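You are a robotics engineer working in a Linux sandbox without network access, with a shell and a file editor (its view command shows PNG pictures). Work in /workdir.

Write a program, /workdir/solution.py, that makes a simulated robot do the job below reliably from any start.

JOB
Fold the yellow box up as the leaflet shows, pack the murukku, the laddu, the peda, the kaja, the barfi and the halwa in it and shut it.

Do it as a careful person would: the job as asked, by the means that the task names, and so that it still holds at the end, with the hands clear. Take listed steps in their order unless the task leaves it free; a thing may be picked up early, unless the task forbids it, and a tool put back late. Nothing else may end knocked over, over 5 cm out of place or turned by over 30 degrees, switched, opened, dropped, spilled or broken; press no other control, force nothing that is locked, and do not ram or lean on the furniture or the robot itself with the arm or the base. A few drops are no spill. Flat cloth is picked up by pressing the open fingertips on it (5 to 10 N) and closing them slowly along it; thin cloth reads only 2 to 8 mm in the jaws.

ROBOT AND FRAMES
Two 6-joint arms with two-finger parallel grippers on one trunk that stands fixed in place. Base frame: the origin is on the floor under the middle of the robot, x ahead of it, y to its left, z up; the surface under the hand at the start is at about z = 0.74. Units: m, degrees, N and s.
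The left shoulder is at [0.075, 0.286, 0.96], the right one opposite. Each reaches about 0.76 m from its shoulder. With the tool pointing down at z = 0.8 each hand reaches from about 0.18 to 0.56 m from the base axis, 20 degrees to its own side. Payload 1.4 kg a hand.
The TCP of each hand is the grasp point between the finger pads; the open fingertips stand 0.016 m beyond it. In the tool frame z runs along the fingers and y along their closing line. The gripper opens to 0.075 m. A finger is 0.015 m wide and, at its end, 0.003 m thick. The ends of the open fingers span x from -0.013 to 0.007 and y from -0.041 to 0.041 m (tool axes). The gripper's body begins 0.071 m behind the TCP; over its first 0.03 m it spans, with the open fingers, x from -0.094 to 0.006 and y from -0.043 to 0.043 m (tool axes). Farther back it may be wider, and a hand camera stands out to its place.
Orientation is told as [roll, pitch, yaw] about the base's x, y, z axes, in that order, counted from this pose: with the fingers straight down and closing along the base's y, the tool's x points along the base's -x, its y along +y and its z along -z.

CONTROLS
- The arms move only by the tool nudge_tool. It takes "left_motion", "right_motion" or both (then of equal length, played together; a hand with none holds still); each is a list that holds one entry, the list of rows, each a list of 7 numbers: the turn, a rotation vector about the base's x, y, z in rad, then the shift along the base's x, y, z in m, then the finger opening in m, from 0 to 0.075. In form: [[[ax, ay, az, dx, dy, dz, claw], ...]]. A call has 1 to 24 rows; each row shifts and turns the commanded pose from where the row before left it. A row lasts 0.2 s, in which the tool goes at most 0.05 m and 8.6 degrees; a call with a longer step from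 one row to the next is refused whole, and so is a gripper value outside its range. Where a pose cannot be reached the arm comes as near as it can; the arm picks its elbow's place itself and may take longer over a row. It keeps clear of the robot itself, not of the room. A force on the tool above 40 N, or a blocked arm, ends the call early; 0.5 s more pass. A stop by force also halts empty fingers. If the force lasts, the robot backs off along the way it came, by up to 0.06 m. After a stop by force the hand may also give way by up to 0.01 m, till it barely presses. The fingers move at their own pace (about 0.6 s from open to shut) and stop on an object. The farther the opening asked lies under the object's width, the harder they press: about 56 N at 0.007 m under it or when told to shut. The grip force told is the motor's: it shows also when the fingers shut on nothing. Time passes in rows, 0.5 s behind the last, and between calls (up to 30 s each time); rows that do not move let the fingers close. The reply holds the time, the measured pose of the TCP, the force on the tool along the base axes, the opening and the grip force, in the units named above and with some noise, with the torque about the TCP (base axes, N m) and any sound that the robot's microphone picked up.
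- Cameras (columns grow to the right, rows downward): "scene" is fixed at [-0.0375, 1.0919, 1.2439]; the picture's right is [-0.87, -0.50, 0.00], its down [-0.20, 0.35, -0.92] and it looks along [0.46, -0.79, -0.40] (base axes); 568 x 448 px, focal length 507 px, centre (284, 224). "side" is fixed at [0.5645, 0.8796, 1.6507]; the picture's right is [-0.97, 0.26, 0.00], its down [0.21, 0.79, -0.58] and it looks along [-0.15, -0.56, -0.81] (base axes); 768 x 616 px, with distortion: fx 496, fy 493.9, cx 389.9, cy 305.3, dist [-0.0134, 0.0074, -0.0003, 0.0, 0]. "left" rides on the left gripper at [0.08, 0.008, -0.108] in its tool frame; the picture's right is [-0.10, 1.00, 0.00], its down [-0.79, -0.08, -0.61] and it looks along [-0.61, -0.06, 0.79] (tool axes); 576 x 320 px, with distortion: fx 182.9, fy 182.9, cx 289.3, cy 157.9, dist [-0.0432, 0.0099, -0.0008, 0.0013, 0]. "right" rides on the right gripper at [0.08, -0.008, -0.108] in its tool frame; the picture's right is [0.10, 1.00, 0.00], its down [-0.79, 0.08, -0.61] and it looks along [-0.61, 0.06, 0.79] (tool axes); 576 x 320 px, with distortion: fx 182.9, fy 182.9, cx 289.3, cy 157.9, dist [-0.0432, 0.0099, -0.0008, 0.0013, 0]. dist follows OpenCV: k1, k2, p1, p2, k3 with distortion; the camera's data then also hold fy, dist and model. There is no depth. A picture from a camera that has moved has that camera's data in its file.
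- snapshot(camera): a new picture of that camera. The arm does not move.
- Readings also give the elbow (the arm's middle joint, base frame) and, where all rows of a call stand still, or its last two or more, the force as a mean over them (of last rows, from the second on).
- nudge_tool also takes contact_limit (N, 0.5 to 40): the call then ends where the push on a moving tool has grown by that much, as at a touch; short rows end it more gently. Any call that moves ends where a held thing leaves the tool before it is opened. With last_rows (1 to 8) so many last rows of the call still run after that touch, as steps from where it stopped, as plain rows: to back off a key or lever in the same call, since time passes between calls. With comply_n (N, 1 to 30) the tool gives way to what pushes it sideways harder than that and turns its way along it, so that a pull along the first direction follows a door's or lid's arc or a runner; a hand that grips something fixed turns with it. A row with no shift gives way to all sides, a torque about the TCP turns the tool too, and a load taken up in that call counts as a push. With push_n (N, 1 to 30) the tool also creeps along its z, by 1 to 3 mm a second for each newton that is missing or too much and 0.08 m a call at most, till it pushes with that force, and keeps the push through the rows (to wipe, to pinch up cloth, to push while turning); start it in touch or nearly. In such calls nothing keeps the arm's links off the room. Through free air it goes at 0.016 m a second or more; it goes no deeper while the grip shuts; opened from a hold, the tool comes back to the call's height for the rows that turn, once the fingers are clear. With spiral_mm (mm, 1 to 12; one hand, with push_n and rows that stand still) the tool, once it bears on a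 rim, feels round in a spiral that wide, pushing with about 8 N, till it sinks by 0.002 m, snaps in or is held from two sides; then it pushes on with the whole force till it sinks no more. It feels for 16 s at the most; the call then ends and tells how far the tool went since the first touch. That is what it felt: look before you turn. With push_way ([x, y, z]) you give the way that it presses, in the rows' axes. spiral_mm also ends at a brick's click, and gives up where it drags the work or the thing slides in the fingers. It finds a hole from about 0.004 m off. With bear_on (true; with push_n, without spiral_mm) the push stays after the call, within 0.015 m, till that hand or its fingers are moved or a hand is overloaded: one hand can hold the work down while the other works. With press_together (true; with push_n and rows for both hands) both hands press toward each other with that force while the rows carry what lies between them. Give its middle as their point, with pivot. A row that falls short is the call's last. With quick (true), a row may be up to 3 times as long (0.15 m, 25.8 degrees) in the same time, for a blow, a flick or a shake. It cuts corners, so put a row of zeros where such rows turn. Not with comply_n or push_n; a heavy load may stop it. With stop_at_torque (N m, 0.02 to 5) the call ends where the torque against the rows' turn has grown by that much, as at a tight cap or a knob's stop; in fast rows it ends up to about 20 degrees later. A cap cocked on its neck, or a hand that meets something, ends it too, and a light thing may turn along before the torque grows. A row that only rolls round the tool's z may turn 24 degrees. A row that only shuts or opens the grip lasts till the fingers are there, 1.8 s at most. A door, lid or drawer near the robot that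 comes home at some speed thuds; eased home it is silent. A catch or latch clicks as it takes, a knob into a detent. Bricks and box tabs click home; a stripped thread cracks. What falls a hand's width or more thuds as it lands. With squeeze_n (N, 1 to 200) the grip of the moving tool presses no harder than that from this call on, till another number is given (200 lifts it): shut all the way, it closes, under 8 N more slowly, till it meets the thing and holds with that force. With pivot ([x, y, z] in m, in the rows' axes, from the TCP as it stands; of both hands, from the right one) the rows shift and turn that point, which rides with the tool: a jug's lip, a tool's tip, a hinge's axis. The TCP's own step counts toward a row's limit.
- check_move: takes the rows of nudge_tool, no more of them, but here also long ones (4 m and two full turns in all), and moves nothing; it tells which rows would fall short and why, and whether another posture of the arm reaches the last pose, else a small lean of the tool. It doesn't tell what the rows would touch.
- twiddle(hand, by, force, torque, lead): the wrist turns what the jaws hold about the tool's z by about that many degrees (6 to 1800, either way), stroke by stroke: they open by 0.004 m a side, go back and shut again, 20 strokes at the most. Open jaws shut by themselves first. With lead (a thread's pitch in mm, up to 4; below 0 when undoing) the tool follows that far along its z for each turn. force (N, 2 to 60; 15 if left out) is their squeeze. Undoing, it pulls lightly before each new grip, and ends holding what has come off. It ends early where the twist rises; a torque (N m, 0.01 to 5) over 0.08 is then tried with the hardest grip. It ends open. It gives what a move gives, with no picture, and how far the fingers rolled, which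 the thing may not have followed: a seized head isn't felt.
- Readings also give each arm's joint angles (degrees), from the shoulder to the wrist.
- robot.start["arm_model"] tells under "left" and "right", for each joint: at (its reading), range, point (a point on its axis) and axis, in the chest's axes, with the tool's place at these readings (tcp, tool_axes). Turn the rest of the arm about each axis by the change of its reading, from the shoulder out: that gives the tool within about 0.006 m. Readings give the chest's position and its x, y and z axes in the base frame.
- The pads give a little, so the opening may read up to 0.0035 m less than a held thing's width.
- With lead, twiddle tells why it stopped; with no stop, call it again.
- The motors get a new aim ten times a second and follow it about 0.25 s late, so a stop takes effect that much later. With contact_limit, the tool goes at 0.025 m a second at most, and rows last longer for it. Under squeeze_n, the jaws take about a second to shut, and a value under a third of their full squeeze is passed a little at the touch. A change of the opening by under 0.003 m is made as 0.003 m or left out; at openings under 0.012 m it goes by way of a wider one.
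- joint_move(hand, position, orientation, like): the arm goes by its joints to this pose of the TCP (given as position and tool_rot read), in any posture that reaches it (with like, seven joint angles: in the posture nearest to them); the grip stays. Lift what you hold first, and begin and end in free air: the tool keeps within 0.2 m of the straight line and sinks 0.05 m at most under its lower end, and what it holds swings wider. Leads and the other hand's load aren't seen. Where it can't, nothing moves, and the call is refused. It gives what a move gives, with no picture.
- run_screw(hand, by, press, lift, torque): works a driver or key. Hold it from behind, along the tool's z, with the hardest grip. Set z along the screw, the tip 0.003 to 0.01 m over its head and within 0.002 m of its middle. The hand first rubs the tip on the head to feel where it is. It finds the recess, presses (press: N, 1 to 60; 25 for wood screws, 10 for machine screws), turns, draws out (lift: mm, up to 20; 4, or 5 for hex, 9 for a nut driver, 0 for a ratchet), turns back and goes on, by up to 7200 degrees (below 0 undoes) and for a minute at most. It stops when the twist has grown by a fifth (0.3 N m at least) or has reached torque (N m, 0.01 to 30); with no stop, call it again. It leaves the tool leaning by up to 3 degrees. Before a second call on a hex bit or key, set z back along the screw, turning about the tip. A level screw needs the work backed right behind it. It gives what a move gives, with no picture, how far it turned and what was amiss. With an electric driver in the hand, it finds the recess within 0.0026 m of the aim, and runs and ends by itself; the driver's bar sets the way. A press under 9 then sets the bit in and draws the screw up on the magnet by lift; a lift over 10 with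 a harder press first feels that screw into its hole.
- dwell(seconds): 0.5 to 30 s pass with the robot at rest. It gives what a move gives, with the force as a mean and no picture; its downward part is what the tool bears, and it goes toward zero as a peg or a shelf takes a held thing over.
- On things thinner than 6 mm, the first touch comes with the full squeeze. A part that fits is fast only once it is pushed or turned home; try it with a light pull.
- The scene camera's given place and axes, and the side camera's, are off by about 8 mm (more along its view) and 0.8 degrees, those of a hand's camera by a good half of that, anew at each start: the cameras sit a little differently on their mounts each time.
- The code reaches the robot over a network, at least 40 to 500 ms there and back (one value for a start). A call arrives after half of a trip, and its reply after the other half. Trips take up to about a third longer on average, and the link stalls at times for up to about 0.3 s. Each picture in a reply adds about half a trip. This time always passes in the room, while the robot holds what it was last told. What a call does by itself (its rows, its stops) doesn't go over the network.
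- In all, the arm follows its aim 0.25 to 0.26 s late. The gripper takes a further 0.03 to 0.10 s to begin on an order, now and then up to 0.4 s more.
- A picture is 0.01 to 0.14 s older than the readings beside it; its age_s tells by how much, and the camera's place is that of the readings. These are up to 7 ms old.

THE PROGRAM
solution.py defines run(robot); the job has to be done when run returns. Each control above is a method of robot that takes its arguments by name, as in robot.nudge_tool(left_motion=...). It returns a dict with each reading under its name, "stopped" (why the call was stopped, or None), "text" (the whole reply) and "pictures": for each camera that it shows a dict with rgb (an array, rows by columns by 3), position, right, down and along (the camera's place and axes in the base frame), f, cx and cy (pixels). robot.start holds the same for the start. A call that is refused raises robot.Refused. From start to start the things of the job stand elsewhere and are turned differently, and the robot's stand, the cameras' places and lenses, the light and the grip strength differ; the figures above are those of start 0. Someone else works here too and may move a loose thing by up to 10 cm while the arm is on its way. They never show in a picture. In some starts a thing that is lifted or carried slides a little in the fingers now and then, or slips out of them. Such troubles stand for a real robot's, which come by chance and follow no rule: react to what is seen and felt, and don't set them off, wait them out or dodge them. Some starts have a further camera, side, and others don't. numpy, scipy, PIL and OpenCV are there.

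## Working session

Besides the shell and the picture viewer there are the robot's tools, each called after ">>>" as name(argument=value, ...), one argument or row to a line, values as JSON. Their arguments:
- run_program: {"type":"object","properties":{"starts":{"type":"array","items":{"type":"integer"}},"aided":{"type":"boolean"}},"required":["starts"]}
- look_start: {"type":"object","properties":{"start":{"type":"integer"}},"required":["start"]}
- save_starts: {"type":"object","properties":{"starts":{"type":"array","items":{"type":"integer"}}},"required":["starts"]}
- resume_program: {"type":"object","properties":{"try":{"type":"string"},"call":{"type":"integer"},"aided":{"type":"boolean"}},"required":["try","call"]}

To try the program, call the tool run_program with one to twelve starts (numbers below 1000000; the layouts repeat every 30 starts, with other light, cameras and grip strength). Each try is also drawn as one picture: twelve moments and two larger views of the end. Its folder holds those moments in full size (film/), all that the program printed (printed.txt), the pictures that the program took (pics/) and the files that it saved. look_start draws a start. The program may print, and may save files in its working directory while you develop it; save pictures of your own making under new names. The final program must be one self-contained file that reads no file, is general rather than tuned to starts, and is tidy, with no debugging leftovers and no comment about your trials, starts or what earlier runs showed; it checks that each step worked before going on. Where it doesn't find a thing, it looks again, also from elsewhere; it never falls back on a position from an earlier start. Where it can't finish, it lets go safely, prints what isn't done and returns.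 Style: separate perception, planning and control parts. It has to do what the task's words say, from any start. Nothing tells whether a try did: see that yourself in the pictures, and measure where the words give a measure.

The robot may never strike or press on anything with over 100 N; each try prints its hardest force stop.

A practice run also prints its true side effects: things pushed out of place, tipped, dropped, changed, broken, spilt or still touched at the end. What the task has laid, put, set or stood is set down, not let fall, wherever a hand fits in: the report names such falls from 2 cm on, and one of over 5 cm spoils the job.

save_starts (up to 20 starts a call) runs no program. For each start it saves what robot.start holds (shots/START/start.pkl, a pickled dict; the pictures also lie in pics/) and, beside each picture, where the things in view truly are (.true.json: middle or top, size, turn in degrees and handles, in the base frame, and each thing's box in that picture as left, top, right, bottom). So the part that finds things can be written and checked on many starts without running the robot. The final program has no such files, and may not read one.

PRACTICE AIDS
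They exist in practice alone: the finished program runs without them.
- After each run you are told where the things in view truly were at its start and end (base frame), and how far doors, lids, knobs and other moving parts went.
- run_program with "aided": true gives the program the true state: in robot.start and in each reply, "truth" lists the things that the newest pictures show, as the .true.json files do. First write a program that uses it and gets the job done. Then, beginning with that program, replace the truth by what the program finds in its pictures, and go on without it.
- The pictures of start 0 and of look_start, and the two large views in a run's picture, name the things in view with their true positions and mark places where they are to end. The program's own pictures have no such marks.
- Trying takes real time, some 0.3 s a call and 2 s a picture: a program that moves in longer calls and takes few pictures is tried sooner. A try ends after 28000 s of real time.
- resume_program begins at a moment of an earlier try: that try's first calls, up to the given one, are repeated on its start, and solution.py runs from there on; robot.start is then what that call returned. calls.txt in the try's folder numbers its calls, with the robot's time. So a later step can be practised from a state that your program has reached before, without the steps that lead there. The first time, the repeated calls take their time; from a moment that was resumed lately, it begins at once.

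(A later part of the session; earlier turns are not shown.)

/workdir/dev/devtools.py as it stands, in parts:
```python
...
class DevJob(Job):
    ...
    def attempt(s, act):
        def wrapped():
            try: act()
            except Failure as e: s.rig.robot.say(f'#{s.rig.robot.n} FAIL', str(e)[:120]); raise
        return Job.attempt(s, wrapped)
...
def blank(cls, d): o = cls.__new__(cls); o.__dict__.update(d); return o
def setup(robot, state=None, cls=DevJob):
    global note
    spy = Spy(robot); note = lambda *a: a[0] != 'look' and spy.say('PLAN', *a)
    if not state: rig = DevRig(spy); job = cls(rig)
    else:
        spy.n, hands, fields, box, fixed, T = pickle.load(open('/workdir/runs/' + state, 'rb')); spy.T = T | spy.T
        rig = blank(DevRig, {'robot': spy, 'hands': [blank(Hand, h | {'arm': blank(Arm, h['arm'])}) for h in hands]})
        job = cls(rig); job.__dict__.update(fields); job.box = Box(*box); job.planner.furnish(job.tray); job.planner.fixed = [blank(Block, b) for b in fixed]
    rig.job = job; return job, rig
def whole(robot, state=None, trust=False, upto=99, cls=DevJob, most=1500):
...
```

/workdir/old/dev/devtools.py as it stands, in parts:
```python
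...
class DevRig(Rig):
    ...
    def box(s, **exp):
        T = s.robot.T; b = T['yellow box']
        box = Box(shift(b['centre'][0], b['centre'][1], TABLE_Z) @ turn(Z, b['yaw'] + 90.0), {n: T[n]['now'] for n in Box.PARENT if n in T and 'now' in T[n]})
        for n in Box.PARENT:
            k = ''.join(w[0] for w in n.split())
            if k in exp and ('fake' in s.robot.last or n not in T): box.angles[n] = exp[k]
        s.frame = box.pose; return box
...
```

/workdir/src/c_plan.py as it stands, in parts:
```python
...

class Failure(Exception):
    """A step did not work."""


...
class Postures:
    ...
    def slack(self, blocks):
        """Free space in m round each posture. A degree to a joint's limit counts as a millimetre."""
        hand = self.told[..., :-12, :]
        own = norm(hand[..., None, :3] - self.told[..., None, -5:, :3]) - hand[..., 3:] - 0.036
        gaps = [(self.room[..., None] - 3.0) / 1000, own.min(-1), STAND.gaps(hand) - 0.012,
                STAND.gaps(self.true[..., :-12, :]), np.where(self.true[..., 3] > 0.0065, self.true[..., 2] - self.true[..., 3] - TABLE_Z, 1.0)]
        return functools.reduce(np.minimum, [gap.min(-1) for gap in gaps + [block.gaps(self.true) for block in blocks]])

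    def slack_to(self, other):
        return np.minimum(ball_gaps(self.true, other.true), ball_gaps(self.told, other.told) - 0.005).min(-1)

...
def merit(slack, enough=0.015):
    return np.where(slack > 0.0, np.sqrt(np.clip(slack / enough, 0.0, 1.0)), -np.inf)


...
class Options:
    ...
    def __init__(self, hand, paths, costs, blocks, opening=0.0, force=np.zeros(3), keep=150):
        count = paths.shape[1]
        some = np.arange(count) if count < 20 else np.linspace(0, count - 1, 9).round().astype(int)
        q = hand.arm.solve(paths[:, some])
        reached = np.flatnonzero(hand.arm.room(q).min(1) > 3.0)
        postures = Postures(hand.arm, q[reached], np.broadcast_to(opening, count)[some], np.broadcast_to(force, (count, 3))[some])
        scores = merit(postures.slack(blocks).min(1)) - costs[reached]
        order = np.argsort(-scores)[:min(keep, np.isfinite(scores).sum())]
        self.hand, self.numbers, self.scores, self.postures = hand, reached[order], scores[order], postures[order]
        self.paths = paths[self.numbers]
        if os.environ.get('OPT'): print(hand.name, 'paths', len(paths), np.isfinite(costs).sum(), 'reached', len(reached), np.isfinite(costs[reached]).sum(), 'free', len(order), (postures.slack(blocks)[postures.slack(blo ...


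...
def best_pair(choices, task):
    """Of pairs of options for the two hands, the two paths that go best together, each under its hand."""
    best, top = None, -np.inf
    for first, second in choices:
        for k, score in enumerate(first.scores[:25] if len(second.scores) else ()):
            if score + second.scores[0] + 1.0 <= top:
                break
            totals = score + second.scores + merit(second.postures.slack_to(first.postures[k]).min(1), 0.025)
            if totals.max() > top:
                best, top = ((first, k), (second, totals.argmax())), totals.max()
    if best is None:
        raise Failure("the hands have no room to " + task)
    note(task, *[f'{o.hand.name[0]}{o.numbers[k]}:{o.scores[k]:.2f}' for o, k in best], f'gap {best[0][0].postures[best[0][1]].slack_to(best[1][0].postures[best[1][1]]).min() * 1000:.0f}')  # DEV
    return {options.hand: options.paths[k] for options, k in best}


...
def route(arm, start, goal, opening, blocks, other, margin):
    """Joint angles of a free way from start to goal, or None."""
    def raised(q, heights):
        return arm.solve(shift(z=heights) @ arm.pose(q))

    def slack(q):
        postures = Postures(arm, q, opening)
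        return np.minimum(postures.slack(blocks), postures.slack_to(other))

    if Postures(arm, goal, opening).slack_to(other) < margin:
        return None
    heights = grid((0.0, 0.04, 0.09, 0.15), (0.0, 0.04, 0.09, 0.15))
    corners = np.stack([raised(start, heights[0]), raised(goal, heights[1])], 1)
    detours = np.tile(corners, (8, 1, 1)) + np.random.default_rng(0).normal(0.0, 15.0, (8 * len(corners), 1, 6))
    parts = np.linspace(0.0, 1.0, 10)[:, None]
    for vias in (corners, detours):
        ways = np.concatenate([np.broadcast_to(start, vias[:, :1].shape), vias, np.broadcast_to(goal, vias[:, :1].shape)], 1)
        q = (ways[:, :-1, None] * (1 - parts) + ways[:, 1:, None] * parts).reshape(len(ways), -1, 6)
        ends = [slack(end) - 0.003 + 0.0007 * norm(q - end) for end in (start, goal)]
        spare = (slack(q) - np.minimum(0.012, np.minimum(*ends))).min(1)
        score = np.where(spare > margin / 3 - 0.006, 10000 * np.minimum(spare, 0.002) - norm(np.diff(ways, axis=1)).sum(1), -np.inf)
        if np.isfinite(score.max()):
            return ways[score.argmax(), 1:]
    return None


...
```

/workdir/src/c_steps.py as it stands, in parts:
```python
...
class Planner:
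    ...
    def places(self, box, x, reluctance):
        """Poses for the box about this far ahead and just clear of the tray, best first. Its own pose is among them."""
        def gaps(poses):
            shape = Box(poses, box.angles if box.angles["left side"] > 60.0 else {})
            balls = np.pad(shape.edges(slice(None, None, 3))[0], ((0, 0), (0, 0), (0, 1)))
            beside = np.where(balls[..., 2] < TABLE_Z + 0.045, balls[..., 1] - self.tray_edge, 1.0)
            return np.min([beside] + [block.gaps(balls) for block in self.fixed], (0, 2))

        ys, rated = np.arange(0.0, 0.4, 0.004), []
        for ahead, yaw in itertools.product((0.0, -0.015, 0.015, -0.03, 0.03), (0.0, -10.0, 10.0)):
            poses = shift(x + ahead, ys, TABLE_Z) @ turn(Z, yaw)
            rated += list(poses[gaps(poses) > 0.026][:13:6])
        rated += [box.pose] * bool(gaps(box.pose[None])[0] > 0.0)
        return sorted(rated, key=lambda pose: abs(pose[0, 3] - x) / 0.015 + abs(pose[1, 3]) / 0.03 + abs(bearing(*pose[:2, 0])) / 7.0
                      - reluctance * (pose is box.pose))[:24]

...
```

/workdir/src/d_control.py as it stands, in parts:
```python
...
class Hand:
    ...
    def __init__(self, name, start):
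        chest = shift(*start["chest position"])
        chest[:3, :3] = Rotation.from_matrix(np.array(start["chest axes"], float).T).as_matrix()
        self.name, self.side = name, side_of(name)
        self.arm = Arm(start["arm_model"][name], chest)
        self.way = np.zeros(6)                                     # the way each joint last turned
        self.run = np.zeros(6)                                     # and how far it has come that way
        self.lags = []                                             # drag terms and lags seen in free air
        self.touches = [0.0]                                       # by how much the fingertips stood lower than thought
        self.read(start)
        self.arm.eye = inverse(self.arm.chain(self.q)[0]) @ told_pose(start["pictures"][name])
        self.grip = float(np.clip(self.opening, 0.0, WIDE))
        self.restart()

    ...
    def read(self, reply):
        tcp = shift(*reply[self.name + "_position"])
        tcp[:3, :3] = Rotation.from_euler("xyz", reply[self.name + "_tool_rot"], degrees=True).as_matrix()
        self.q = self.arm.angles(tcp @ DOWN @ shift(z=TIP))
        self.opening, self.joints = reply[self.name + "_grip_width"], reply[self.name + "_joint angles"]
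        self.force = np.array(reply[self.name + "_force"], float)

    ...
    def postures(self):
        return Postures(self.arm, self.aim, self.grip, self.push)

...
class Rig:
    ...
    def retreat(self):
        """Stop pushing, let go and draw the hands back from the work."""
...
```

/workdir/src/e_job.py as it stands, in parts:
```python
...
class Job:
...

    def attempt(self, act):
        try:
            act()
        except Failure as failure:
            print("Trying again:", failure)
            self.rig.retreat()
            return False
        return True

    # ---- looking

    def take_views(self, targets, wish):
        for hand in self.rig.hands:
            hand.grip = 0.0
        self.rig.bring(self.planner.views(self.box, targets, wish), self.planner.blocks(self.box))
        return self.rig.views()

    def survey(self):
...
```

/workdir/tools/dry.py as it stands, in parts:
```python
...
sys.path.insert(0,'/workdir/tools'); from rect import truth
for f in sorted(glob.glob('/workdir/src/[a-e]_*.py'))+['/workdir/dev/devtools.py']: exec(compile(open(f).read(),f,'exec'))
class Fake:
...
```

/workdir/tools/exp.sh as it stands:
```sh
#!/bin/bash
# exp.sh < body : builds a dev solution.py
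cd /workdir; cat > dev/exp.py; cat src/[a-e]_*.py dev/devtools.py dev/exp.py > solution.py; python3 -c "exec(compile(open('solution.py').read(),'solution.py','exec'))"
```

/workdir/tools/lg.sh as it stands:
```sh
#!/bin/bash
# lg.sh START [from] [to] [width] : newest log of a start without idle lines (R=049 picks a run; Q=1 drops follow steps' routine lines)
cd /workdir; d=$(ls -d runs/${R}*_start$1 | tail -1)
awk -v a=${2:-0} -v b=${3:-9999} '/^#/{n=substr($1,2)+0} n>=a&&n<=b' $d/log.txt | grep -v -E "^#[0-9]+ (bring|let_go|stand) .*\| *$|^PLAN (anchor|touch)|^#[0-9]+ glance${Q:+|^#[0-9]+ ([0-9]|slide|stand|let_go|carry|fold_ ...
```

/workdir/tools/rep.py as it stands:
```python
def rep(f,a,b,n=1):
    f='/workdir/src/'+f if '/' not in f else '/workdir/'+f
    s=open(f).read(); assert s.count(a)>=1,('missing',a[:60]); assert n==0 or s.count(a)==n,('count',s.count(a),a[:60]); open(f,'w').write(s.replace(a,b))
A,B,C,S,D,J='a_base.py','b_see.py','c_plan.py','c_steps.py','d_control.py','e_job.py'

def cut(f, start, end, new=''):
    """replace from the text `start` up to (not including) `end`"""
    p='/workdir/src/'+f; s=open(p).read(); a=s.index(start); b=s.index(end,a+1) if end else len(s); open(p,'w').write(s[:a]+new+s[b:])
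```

```bash
cd /workdir; python3 - <<'E'
exec(open('/workdir/tools/rep.py').read())
rep(C,'''class Failure(Exception):''','''DICE = np.random.default_rng(0)


class Failure(Exception):''')
rep(C,"np.random.default_rng(0).normal(0.0, 15.0","DICE.normal(0.0, 15.0")
rep(C,"scores = merit(postures.slack(blocks).min(1)) - costs[reached]\n","scores = merit(postures.slack(blocks).min(1)) - costs[reached] - hand.variety * DICE.random(len(reached))\n")
rep(C,'''            totals = score + second.scores + merit(second.postures.slack_to(first.postures[k]).min(1), 0.025)
''','''            crossed = np.maximum(first.hand.side * (second.paths[:, 0, 1, 3] - first.paths[k, 0, 1, 3]), 0.0)
            totals = score + second.scores + merit(second.postures.slack_to(first.postures[k]).min(1), 0.025) - 3.0 * crossed
''')
rep(D,'''        self.read(start)
''','''        self.variety = 0.0                                         # how much chance counts in its plans; grows with failures
        self.read(start)
''')
rep(S,"- reluctance * (pose is box.pose))[:24]","- reluctance * (pose is box.pose) + 4.0 * self.hands[0].variety * DICE.random())[:24]")
cut(J,'    def attempt(self, act):','    # ---- looking','''    def attempt(self, act):
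        """Tells whether the act ran through. If it didn't, the next plans are varied."""
        try:
            act()
            done = True
        except Failure as failure:
            print("Trying again:", failure)
            self.rig.retreat()
            done = False
        for hand in self.rig.hands:
            hand.variety = 0.0 if done else min(hand.variety + 0.25, 1.0)
        return done

''')
rep('dev/devtools.py',"blank(Hand, h | {","blank(Hand, h | {'variety': 0.0, ")
E
python3 tools/dry.py 10; for s in 0 1 10 8; do grep -h -E "PLAN" /tmp/dry/$s/log.txt | grep -v -E "touch|bent|survey|anchor" | uniq | sed 's/PLAN //; s/ the / /; s/\([lr]\)[0-9]*:/\1/g' | tr '\n' ';' | cut -c1-1500; echo; echo; done
tools/exp.sh <<'E'
def run(robot): whole(robot, state='058_start9/state370.pkl', most=800)
E
```

```text
10 calls 349 t 780 cpu 53 365,256,0 420,244,0 365,244,0 445,228,10 340,204,0
raise right side r0.77 l0.96 gap 30;slide box l1.00 r1.00 gap 110;raise right side r0.77 l0.96 gap 30;raise left side l1.00 r0.93 gap 35;fold right front ear r0.80 l1.00 gap 42;slide box l0.98 r0.96 gap 42;fold right front ear r0.80 l1.00 gap 42;fold left front ear l0.92 r0.98 gap 26;fold right back ear r0.87 l1.00 gap 24;slide box l0.98 r0.96 gap 32;fold right back ear r0.87 l1.00 gap 24;fold left back ear l0.93 r0.98 gap 50;tip box l 0 0.64;move box l0.99 r0.99 gap 60;tip box l 0 0.64;roll front wall l0.95 r0.77 gap 25;lift lid r0.34 l0.52 gap 7;crease wings l0.37 r0.87 gap 16;move box l0.99 r0.99 gap 89;crease wings l0.37 r0.87 gap 16;crease tuck flap r0.19 l0.99 gap 29;pack murukku 1 [2.  2.  1.5 1.8 1.7 1.9];pack laddu 0 [1.9 1.5 1.8 1.7 1.9];pack peda 3 [1.5 1.8 1.7 1.9];pack kaja 1 [1.8 1.7 1.9];pack barfi 0 [1.7 1.9];pack halwa 0 [1.9];lower lid l0.53 r0.52 gap 78;tuck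 flap in l0.88 r0.98 gap 30;


raise right side r0.35 l0.96 gap 25;slide box l0.98 r0.97 gap 107;raise right side r0.35 l0.96 gap 25;raise left side l1.00 r0.93 gap 32;fold right front ear r0.61 l1.00 gap 43;slide box l1.00 r0.87 gap 35;fold right front ear r0.61 l1.00 gap 43;fold left front ear l0.92 r0.95 gap 31;fold right back ear r0.61 l1.00 gap 52;slide box l1.00 r0.87 gap 24;fold right back ear r0.61 l1.00 gap 52;fold left back ear l0.93 r0.98 gap 33;tip box l 0 0.55;move box l0.99 r0.94 gap 96;tip box l 0 0.55;roll front wall l0.98 r0.53 gap 35;lift lid r0.57 l0.22 gap 81;crease wings l0.52 r0.74 gap 13;move box l0.99 r0.99 gap 68;crease wings l0.52 r0.74 gap 13;crease tuck flap r-0.56 l1.00 gap 58;pack murukku 2 [1.9 1.9 1.9 1.5 1.6 1.5];pack laddu 0 [1.9 1.9 1.5 1.6 1.5];pack peda 2 [1.9 1.5 1.5 1.5];pack kaja 1 [1.5 1.5 1.5];pack barfi 0 [1.5 1.5];pack halwa 0 [1.5];lower lid l0.55 r0.53 gap 79;tuck flap in l1.00 r0.54 gap 17;


raise right side r0.12 l0.98 gap 25;slide box l1.00 r0.96 gap 149;raise right side r0.12 l0.98 gap 25;raise left side l0.78 r0.93 gap 33;fold right front ear r0.60 l1.00 gap 28;slide box l1.00 r0.83 gap 35;fold right front ear r0.60 l1.00 gap 28;fold left front ear l0.93 r0.89 gap 25;fold right back ear r0.37 l1.00 gap 56;slide box l1.00 r0.78 gap 28;fold right back ear r0.37 l1.00 gap 56;fold left back ear l0.77 r0.97 gap 32;tip box l 0 0.56;move box l0.99 r0.90 gap 107;tip box l 0 0.56;roll front wall l0.75 r0.53 gap 15;lift lid r0.50 l0.21 gap 65;crease wings l0.32 r0.21 gap 18;move box l0.99 r0.99 gap 68;crease wings l0.32 r0.21 gap 18;crease tuck flap l-0.51 r0.99 gap 33;pack murukku 1 [2.  1.9 1.9 1.5 1.6 1.7];pack laddu 1 [1.9 1.9 1.5 1.6 1.7];pack peda 2 [1.9 1.5 1.6 1.7];pack kaja 1 [1.5 1.6 1.7];pack barfi 1 [1.6 1.7];pack halwa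 0 [1.7];lower lid l0.55 r0.50 gap 77;tuck flap in l1.00 r0.46 gap 18;


raise right side r1.00 l0.96 gap 26;raise left side l1.00 r0.93 gap 35;fold right front ear r0.84 l1.00 gap 58;slide box l0.98 r0.98 gap 40;fold right front ear r0.84 l1.00 gap 58;fold left front ear l0.85 r1.00 gap 43;fold right back ear r0.93 l1.00 gap 27;slide box l0.98 r0.98 gap 46;fold right back ear r0.93 l1.00 gap 27;fold left back ear l0.93 r0.98 gap 55;tip box l 0 0.69;move box l0.99 r0.99 gap 60;tip box l 0 0.69;roll front wall l0.95 r0.71 gap 24;lift lid r0.61 l0.32 gap 152;crease wings l0.48 r0.84 gap 16;move box l0.99 r0.99 gap 37;crease wings l0.48 r0.84 gap 16;crease tuck flap l0.17 r0.88 gap 33;pack murukku 1 [2.  2.  1.8 1.9 1.5 2. ];pack laddu 0 [2.  1.8 1.9 1.5 2. ];pack peda 0 [1.8 1.8 1.5 2. ];pack kaja 0 [1.8 1.5 2. ];pack barfi 1 [1.5 1.9];pack halwa 0 [1.9];lower lid l0.52 r0.52 gap 76;tuck flap in r0.88 l0.98 gap 24;
```

>>> resume_program(
  try="058_start9",
  call=370,
  aided=true,
)

```text
start 9: the program ran to its end; ended at 1396 s after 296 calls; force stops 0; side effects: none; picture: runs/064_start9/film.png
truly, at the start (base frame, m): yellow box middle [0.363, 0.128, 0.741], turned -82.0 degrees; murukku middle [0.351, -0.092, 0.753], turned -106.0 degrees; yellow box inside top [0.364, 0.128, 0.743], turned -82.0 degrees; laddu middle [0.349, -0.181, 0.761], turned -99.0 degrees; peda middle [0.437, -0.093, 0.753], turned -92.0 degrees; kaja middle [0.435, -0.183, 0.753], turned -85.0 degrees; barfi middle [0.523, -0.095, 0.753], turned -78.0 degrees; halwa middle [0.521, -0.185, 0.754], turned -71.0 degrees; yellow box right front ear middle [0.267, -0.008, 0.741], turned to -0.0 degrees (shut 90.0, open 0.0); yellow box front wall middle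 [0.251, 0.113, 0.741], turned to -0.0 degrees (shut 90.0, open 0.0); yellow box wall top middle [0.223, 0.109, 0.741], turned to -0.0 degrees (shut 90.0, open 0.0); yellow box inner wall middle [0.195, 0.105, 0.741], turned to -0.0 degrees (shut 90.0, open 0.0); yellow box right side middle [0.379, 0.006, 0.741], turned to 0.0 degrees (shut 90.0, open 0.0); pink tray middle [0.436, -0.138, 0.747], turned -91.0 degrees; dishcloth middle [0.356, -0.447, 0.759], its own corners [[0.314, -0.424, 0.741], [0.311, -0.503, 0.747], [0.453, -0.494, 0.742], [0.5, -0.372, 0.741]], 27% lying open; yellow box left front ear middle [0.235, 0.234, 0.741], turned to -0.0 degrees (shut 90.0, open 0.0)
truly, at the end (base frame, m): yellow box middle [0.344, 0.194, 0.741], turned -60.0 degrees; murukku middle [0.378, 0.138, 0.752], turned -58.0 degrees; yellow box inside top [0.345, 0.195, 0.743], turned -60.0 degrees; laddu middle [0.408, 0.186, 0.761], turned 75.0 degrees; barfi middle [0.328, 0.163, 0.752], turned -52.0 degrees; halwa middle [0.344, 0.255, 0.753], turned -16.0 degrees; yellow box left lid wing middle [0.3, 0.276, 0.77], turned to 88.0 degrees (shut 90.0, open 0.0); yellow box left side middle [0.296, 0.278, 0.767], turned to 90.0 degrees (shut 90.0, open 0.0); dishcloth middle [0.356, -0.447, 0.759], its own corners [[0.314, -0.424, 0.741], [0.311, -0.503, 0.747], [0.453, -0.494, 0.742], [0.5, -0.372, 0.741]], 27% lying open; yellow box left back ear middle [0.382, 0.294, 0.767], turned to 89.8 degrees (shut 90.0, open 0.0); yellow box lid middle [0.348, 0.197, 0.789], turned to 92.5 degrees (shut 90.0, open 0.0); yellow box back wall middle [0.419, 0.237, 0.767], turned to 89.6 degrees (shut 90.0, open 0.0); yellow box wall top middle [0.271, 0.153, 0.792], turned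 to 94.0 degrees (shut 90.0, open 0.0); yellow box lid flap middle [0.278, 0.156, 0.765], turned to 87.6 degrees (shut 90.0, open 0.0); yellow box inner wall middle [0.274, 0.155, 0.767], turned to 85.2 degrees (shut 90.0, open 0.0); yellow box front wall middle [0.268, 0.151, 0.767], turned to 89.5 degrees (shut 90.0, open 0.0)
truly, parts that move: yellow box right front ear turns from 90 (shut) to 0 (open) degrees: -0 at the start, -0 to 89.6 on the way, 89.6 at the end; yellow box front wall turns from 90 (shut) to 0 (open) degrees: -0 at the start, -0 to 90.5 on the way, 89.5 at the end; yellow box wall top turns from 90 (shut) to 0 (open) degrees: -0 at the start, -0 to 95 on the way, 94 at the end; yellow box inner wall turns from 90 (shut) to 0 (open) degrees: -0 at the start, -0 to 101.7 on the way, 85.2 at the end; yellow box right side turns from 90 (shut) to 0 (open) degrees: 0 at the start, 0 to 91.5 on the way, 90.5 at the end; yellow box left front ear turns from 90 (shut) to 0 (open) degrees: -0 at the start, -0 to 89.9 on the way, 89.6 at the end; yellow box left side turns from 90 (shut) to 0 (open) degrees: 91.5 at the start, 88.5 to 91.5 on the way, 90 at the end; yellow box left back ear turns from 90 (shut) to 0 (open) degrees: 92.8 at the start, 89.4 to 92.9 on the way, 89.8 at the end
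Trying again: the peda is not in the fingers
Trying again: the laddu is not where it was
Trying again: the laddu is not where it was
Trying again: the move was stopped: stopped in row 5 (right hand): the held thing left the tool; the commanded pose is now the measured one
Trying again: the laddu is not where it was
Trying again: the laddu is not where it was
Trying again: the laddu is not where it was
Trying again: the laddu is not where it was
Trying again: the move was stopped: stopped in row 4 (left hand): the held thing left the tool; the commanded pose is now the measured one
```

```bash
cd /workdir && ls runs | tail -5 && wc -l src/*.py dev/*.py tools/* && R=064 Q=1 tools/lg.sh 9 370 700 220 | head -150
```

```text
061_start0
061_start1
062_start1
063_start9
064_start9
   326 src/a_base.py
   335 src/b_see.py
   220 src/c_plan.py
   389 src/c_steps.py
   465 src/d_control.py
   314 src/e_job.py
    21 dev/ba.py
   114 dev/devtools.py
     1 dev/exp.py
    30 dev/kfit.py
    87 dev/lib.py
    24 dev/lib0.py
    19 dev/offcal.py
    61 dev/pnp.py
    16 tools/body.py
    37 tools/dry.py
     3 tools/exp.sh
    41 tools/feas.py
     4 tools/lg.sh
     2 tools/log.sh
    20 tools/looks.py
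    19 tools/mont.py
     9 tools/off.py
     3 tools/re.sh
    23 tools/rect.py
     8 tools/rep.py
    10 tools/show.py
    15 tools/src.py
    15 tools/stiff.py
    10 tools/summ.py
  2641 total
#370 DONE raise the right side t=728 real=0 cpu=0
#370 DONE raise the left side t=728 real=0 cpu=0
#370 DONE fold the right front ear t=728 real=0 cpu=0
#370 DONE fold the left front ear t=728 real=0 cpu=0
#370 DONE fold the right back ear t=728 real=0 cpu=0
#370 DONE fold the left back ear t=728 real=0 cpu=0
#370 DONE roll the front wall over t=728 real=0 cpu=0
PLAN lift the lid r43:0.34 l184:0.58 gap 8
#375 lift_lid l -165,-116,29 e 2,2,1 F 1,-2,1 g9 | 357,108,10 t17 bw=-2 iw=101 
#377 lift_lid r 158,-94,29 e 3,-2,1 F -5,-1,1 | 356,109,10 t17 
#378 lift_lid l -155,-115,28 e 6,1,2 F -3,2,2 g9 | 363,110,11 bw=13 l=8 rw=4 wt=80 
#384 lift_lid r 132,-149,78 e -2,1,-5 F 4,0,-1 | l=16 rw=2 
#385 lift_lid l -158,-105,88 e 1,-2,-2 F -1,0,-2 g40 | 362,110,11 l=15 wt=79 
#389 LOOK 277/296 372,109,11 e 0,0,0 bw=37 l=17(+1)
#389 DONE raise the back wall t=776 real=74 cpu=4
PLAN crease the wings l167:0.52 r101:0.74 gap 18
PLAN move the box l0:0.99 r0:0.99 gap 54
#399 LOOK 425/459 338,90,-2 e -3,0,1 fw=84(-6) ls=90(-2) rs=92(+1)
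PLAN crease the wings l167:0.44 r101:0.74 gap 16
#411 LOOK 263/281 336,89,-1 e 1,0,0 bw=29(-3) l=19(+3) lw=53(-1) rw=54(-1)
#411 DONE fold the wings t=839 real=162 cpu=18
PLAN crease the tuck flap l152:0.24 r167:0.99 gap 36
#416 crease_tuck r -83,-54,29 e 0,-2,-2 F 1,1,2 g9 | 328,90,-2 iw=101 l=15 
#421 crease_tuck r -83,-64,88 e -2,2,1 F 0,0,0 g40 | 332,88,-3 iw=100 
#425 LOOK 261/283 342,87,-3 e 1,0,1 bw=28 l=18(+5) tf=63
#425 DONE fold the tuck flap t=877 real=221 cpu=21
#429 SWEETS mur 0.9 e 1,-1 lad 0.7 e 3,-3 ped 0.5 e 2,0 kaj 0.7 e 3,-1,-2 hal 1.2 e 5,-3,2
#432 SWEETS mur 0.6 e 2,0 lad 0.6 e 2,-2 ped 0.3 e 3,0 kaj 0.7 e 3,-1,-2 hal 0.7 e 4,-2,5
#435 SWEETS mur 0.5 e 2,0 lad 0.6 e 2,-2 ped 0.3 e 3,0 kaj 0.7 e 3,-1,-2 hal 0.7 e 4,-2,5 bar 0.5 e 4,0,0
PLAN pack murukku 0 [2.  1.8 1.4 2.  1.6 1.9]
#437 SWEETS mur 0.6 e 2,1
PLAN pack laddu 3 [1.9 1.4 1.7 1.6 1.9]
#445 SWEETS lad 0.7 e 3,-2
PLAN pack peda 1 [1.9 1.5 1.5 1.3]
#453 SWEETS ped 0.4 e 2,1
#457 FAIL the peda is not in the fingers
#458 retreat l -67,290,207 e 2,2,-2 F 0,-1,1 r -26,35,144 e -2,1,1 F 0,0,-1
#462 LOOK 363/407 340,87,-3 e -1,0,1 
#466 SWEETS mur 0.8 e -1,0 ped 1.6 e 1,1 lad 2.9 e -99,98 kaj 0.6 e 4,-3,-2 hal 1.6 e 3,-2,2
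#469 SWEETS mur 0.8 e -1,0 ped 1.5 e 2,-1 lad 2.7 e -4,4 kaj 0.6 e 4,-3,-2 hal 0.7 e 4,-1,5
#472 SWEETS mur 0.8 e -1,0 ped 1.5 e 2,-1 lad 1.9 e 3,-1 kaj 0.6 e 4,-3,-2 hal 0.7 e 4,-1,5 bar 0.7 e 4,0,-3
PLAN pack peda 1 [1.7 1.4 1.4 0.9]
#474 SWEETS ped 0.3 e 2,-1
PLAN pack kaja 1 [1.6 1.7 1.2]
#482 SWEETS kaj 0.8 e 3,1,7
PLAN pack barfi 0 [1.7 1.2]
#490 SWEETS bar 0.8 e 3,-1,0
PLAN pack halwa 0 [1.2]
#498 SWEETS hal 0.4 e 3,2,-1
#508 LOOK 384/412 340,92,-1 e -1,0,1 
#512 SWEETS ped 1.3 e -2,0 hal 2.7 e 0,1,0 lad 2.9 e -22,93 kaj 3.0 e 1,0,9
PLAN pack laddu 0 [1.6]
#514 SWEETS
#514 FAIL the laddu is not where it was
#515 retreat l 9,104,147 e 2,-2,-1 F 0,-1,-2 g75 r -38,-473,208 e -1,-1,-3 F 1,-1,0 | lfe=90 
#519 LOOK 339/373 341,92,-1 e 0,-1,1 lfe=83(-6)
#523 SWEETS ped 1.3 e -1,0 hal 2.0 e 0,1,0 lad 3.6 e -18,95 kaj 3.3 e 2,-1,9
PLAN pack laddu 0 [1.3]
#525 SWEETS
#525 FAIL the laddu is not where it was
#526 retreat l 13,107,149 e 3,1,0 F 0,0,-1 g75 r -38,-473,205 e -1,-1,-5 F 1,-1,1
#530 LOOK 309/375 341,91,-2 e 1,-1,1 
#534 SWEETS ped 1.3 e -2,0 hal 2.7 e 0,1,0 kaj 1.7 e 1,1,9 lad 2.4 e -15,94
PLAN pack laddu 0 [1.1]
#537 SWEETS lad 1.9 e -16,92
#540 STOP pick the move was stopped: stopped in row 5 (right hand): the held thing left the tool; the commanded pose is now the measured one | 387,98,39 t4 bw=32 ls=88 rbe=88
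#540 FAIL the move was stopped: stopped in row 5 (right hand): the held thing left the tool; the commanded pose is now the measure
#541 retreat l -56,289,210 e 0,0,0 F 0,0,1 r -7,78,99 e 6,-2,3 F 2,3,0 g55 | 387,96,38 
#547 LOOK wide 325/404 396,95,39 e 0,0,1 
#551 SWEETS ped 3.7 e -3,0 kaj 3.6 e -17,43,24
#554 SWEETS ped 1.3 e -3,1 kaj 2.3 e -18,43,36 hal 2.5 e 0,2,1 lad 2.7 e -54,-124
PLAN pack laddu 0 [1.2]
PLAN move the box l23:0.86 r19:0.89 gap 28
#564 LOOK 397/466 331,122,-6 e 0,1,0 fw=86(-4) ls=90(-1) lfe=83(-6) rs=92(+1)
PLAN pack laddu 0 [1.3]
#567 SWEETS
#567 FAIL the laddu is not where it was
#568 retreat l -69,251,211 e 0,0,0 F 1,1,1 r 76,-171,134 e -1,3,1 F 1,0,0 g75
#572 LOOK 391/430 330,122,-6 e 0,0,0 
#576 SWEETS bar 1.1 e 0,0,-1 ped 2.0 e -3,1 hal 2.2 e 0,2,1 lad 2.8 e 36,138 kaj 3.1 e 0,41,-78
PLAN pack laddu 0 [0.8]
#578 SWEETS
#578 FAIL the laddu is not where it was
#579 retreat l 51,112,142 e 2,0,2 F 0,-1,-1 g75 r 13,-502,211 e -1,-1,-1 F 1,-1,1
#582 LOOK 378/421 331,121,-6 e 1,0,0 
#586 SWEETS ped 1.9 e -3,1 hal 2.7 e 0,2,1 lad 3.1 e 27,137 kaj 2.4 e 0,38,-81
PLAN pack laddu 0 [0.7]
PLAN move the box l11:0.91 r21:0.92 gap 147
#595 LOOK 353/411 338,141,0 e 0,1,1 ls=90(-1) rs=92(+0)
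PLAN pack laddu 0 [0.5]
#598 SWEETS
#598 FAIL the laddu is not where it was
#599 retreat l -50,239,211 e -1,0,0 F 0,0,-2 r 61,34,136 e -2,4,1 F 2,2,0 g75
#603 LOOK 328/371 338,141,-1 e 0,1,1 
#607 SWEETS ped 2.0 e -3,1 hal 2.2 e -1,2,1 lad 2.4 e 25,139 kaj 3.2 e 1,48,87
PLAN pack laddu 0 [0.4]
#609 SWEETS lad 3.9 e -8,132
#609 FAIL the laddu is not where it was
#610 retreat l 67,93,151 e 1,0,1 F 0,-1,-2 g75 r -43,-519,210 e -1,0,0 F 2,0,1
#614 LOOK 317/360 339,140,-1 e 2,0,0 
#618 SWEETS ped 2.0 e -3,0 hal 2.7 e 0,2,1 lad 3.6 e -117,-53 kaj 2.8 e -2,45,-84
#618 DONE pack the sweets t=1297 real=613 cpu=66
PLAN lower the lid l7:0.31 r9:-0.21 gap 71
#631 lower_lid l -21,119,116 e 0,0,0 F 1,0,-2 r -21,-119,116 e -1,3,1 F 0,1,-2 | lw=90 rw=90 
#635 LOOK 460/558 331,140,0 e -2,1,1 fw=81(-9) bw=86 l=73(+4) lw=79(-11) rw=65(-25) WRONG
PLAN tuck the flap in l7:0.82 r21:0.55 gap 23
#641 tuck_in r 99,0,30 e 2,-1,0 F 3,2,0
#642 tuck_in l -60,0,139 e 0,2,0 F 0,1,1 g36 r 99,0,30 e 2,-1,0 F 3,1,-1
#643 tuck_in l -68,0,109 e -2,1,-1 F 0,0,1 g36 r 99,0,30 e 2,-1,1 F 4,1,0
#644 tuck_in l -60,0,99 e 0,0,1 F -2,0,1 g36 r 99,0,30 e -3,0,-1 F 4,2,-1 | tf=89 
#645 tuck_in l -50,0,94 e 0,0,2 F -6,1,3 g36 r 99,0,30 e -3,0,-1 F 6,0,3 | l=69 tf=119 
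#646 tuck_in l -52,0,83 e 2,-1,1 F -3,0,4 g36 r 99,0,30 e -5,1,-1 F 2,-1,0 | 322,140,-1 l=72 tf=122 
#647 tuck_in l -55,0,73 e 3,0,2 F -3,-1,5 g36 r 99,0,30 e -6,2,-1 F 1,-1,-0 | l=77 tf=120 
#648 tuck_in l -58,0,69 e 7,-2,4 F -4,0,5 g38 r 99,0,30 e -2,3,0 F 0,0,-1 | 323,140,-1 bw=87 lbe=89 l=83 rbe=89 tf=112 
#649 tuck_in l -62,0,61 e 10,-1,6 F -4,0,9 g40 r 99,0,30 e 3,3,1 F 1,2,0 | 325,140,-1 l=87 rbe=90 tf=100 
#651 STOP tuck_in the move was stopped: stopped in row 4 (left hand): the held thing left the tool; the commanded pose is now the measured one | 326,140,-1 bw=90 lbe=90 l=91 tf=90
#651 FAIL the move was stopped: stopped in row 4 (left hand): the held thing left the tool; the commanded pose is now the measured
#653 STOP retreat the move was stopped: row 6 (row 6: the arm would meet the other arm; short by 0.003 m and 0.0 degrees) | 317,140,-1
#655 STOP retreat the move was stopped: row 1 (row 1: the arm would meet the other arm; short by 0.003 m and 0.0 degrees) | iw=86 l=92 tf=87 wt=95
#657 STOP retreat the move was stopped: row 1 (row 1: the arm would meet the other arm; short by 0.02 m and 2.0 degrees) | bw=89 rw=88
#663 LOOK 450/556 355,193,30 e 0,-1,1 bw=86 l=93(+1) tf=65(-22) WRONG
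#663 DONE shut the lid t=1389 real=730 cpu=73
```

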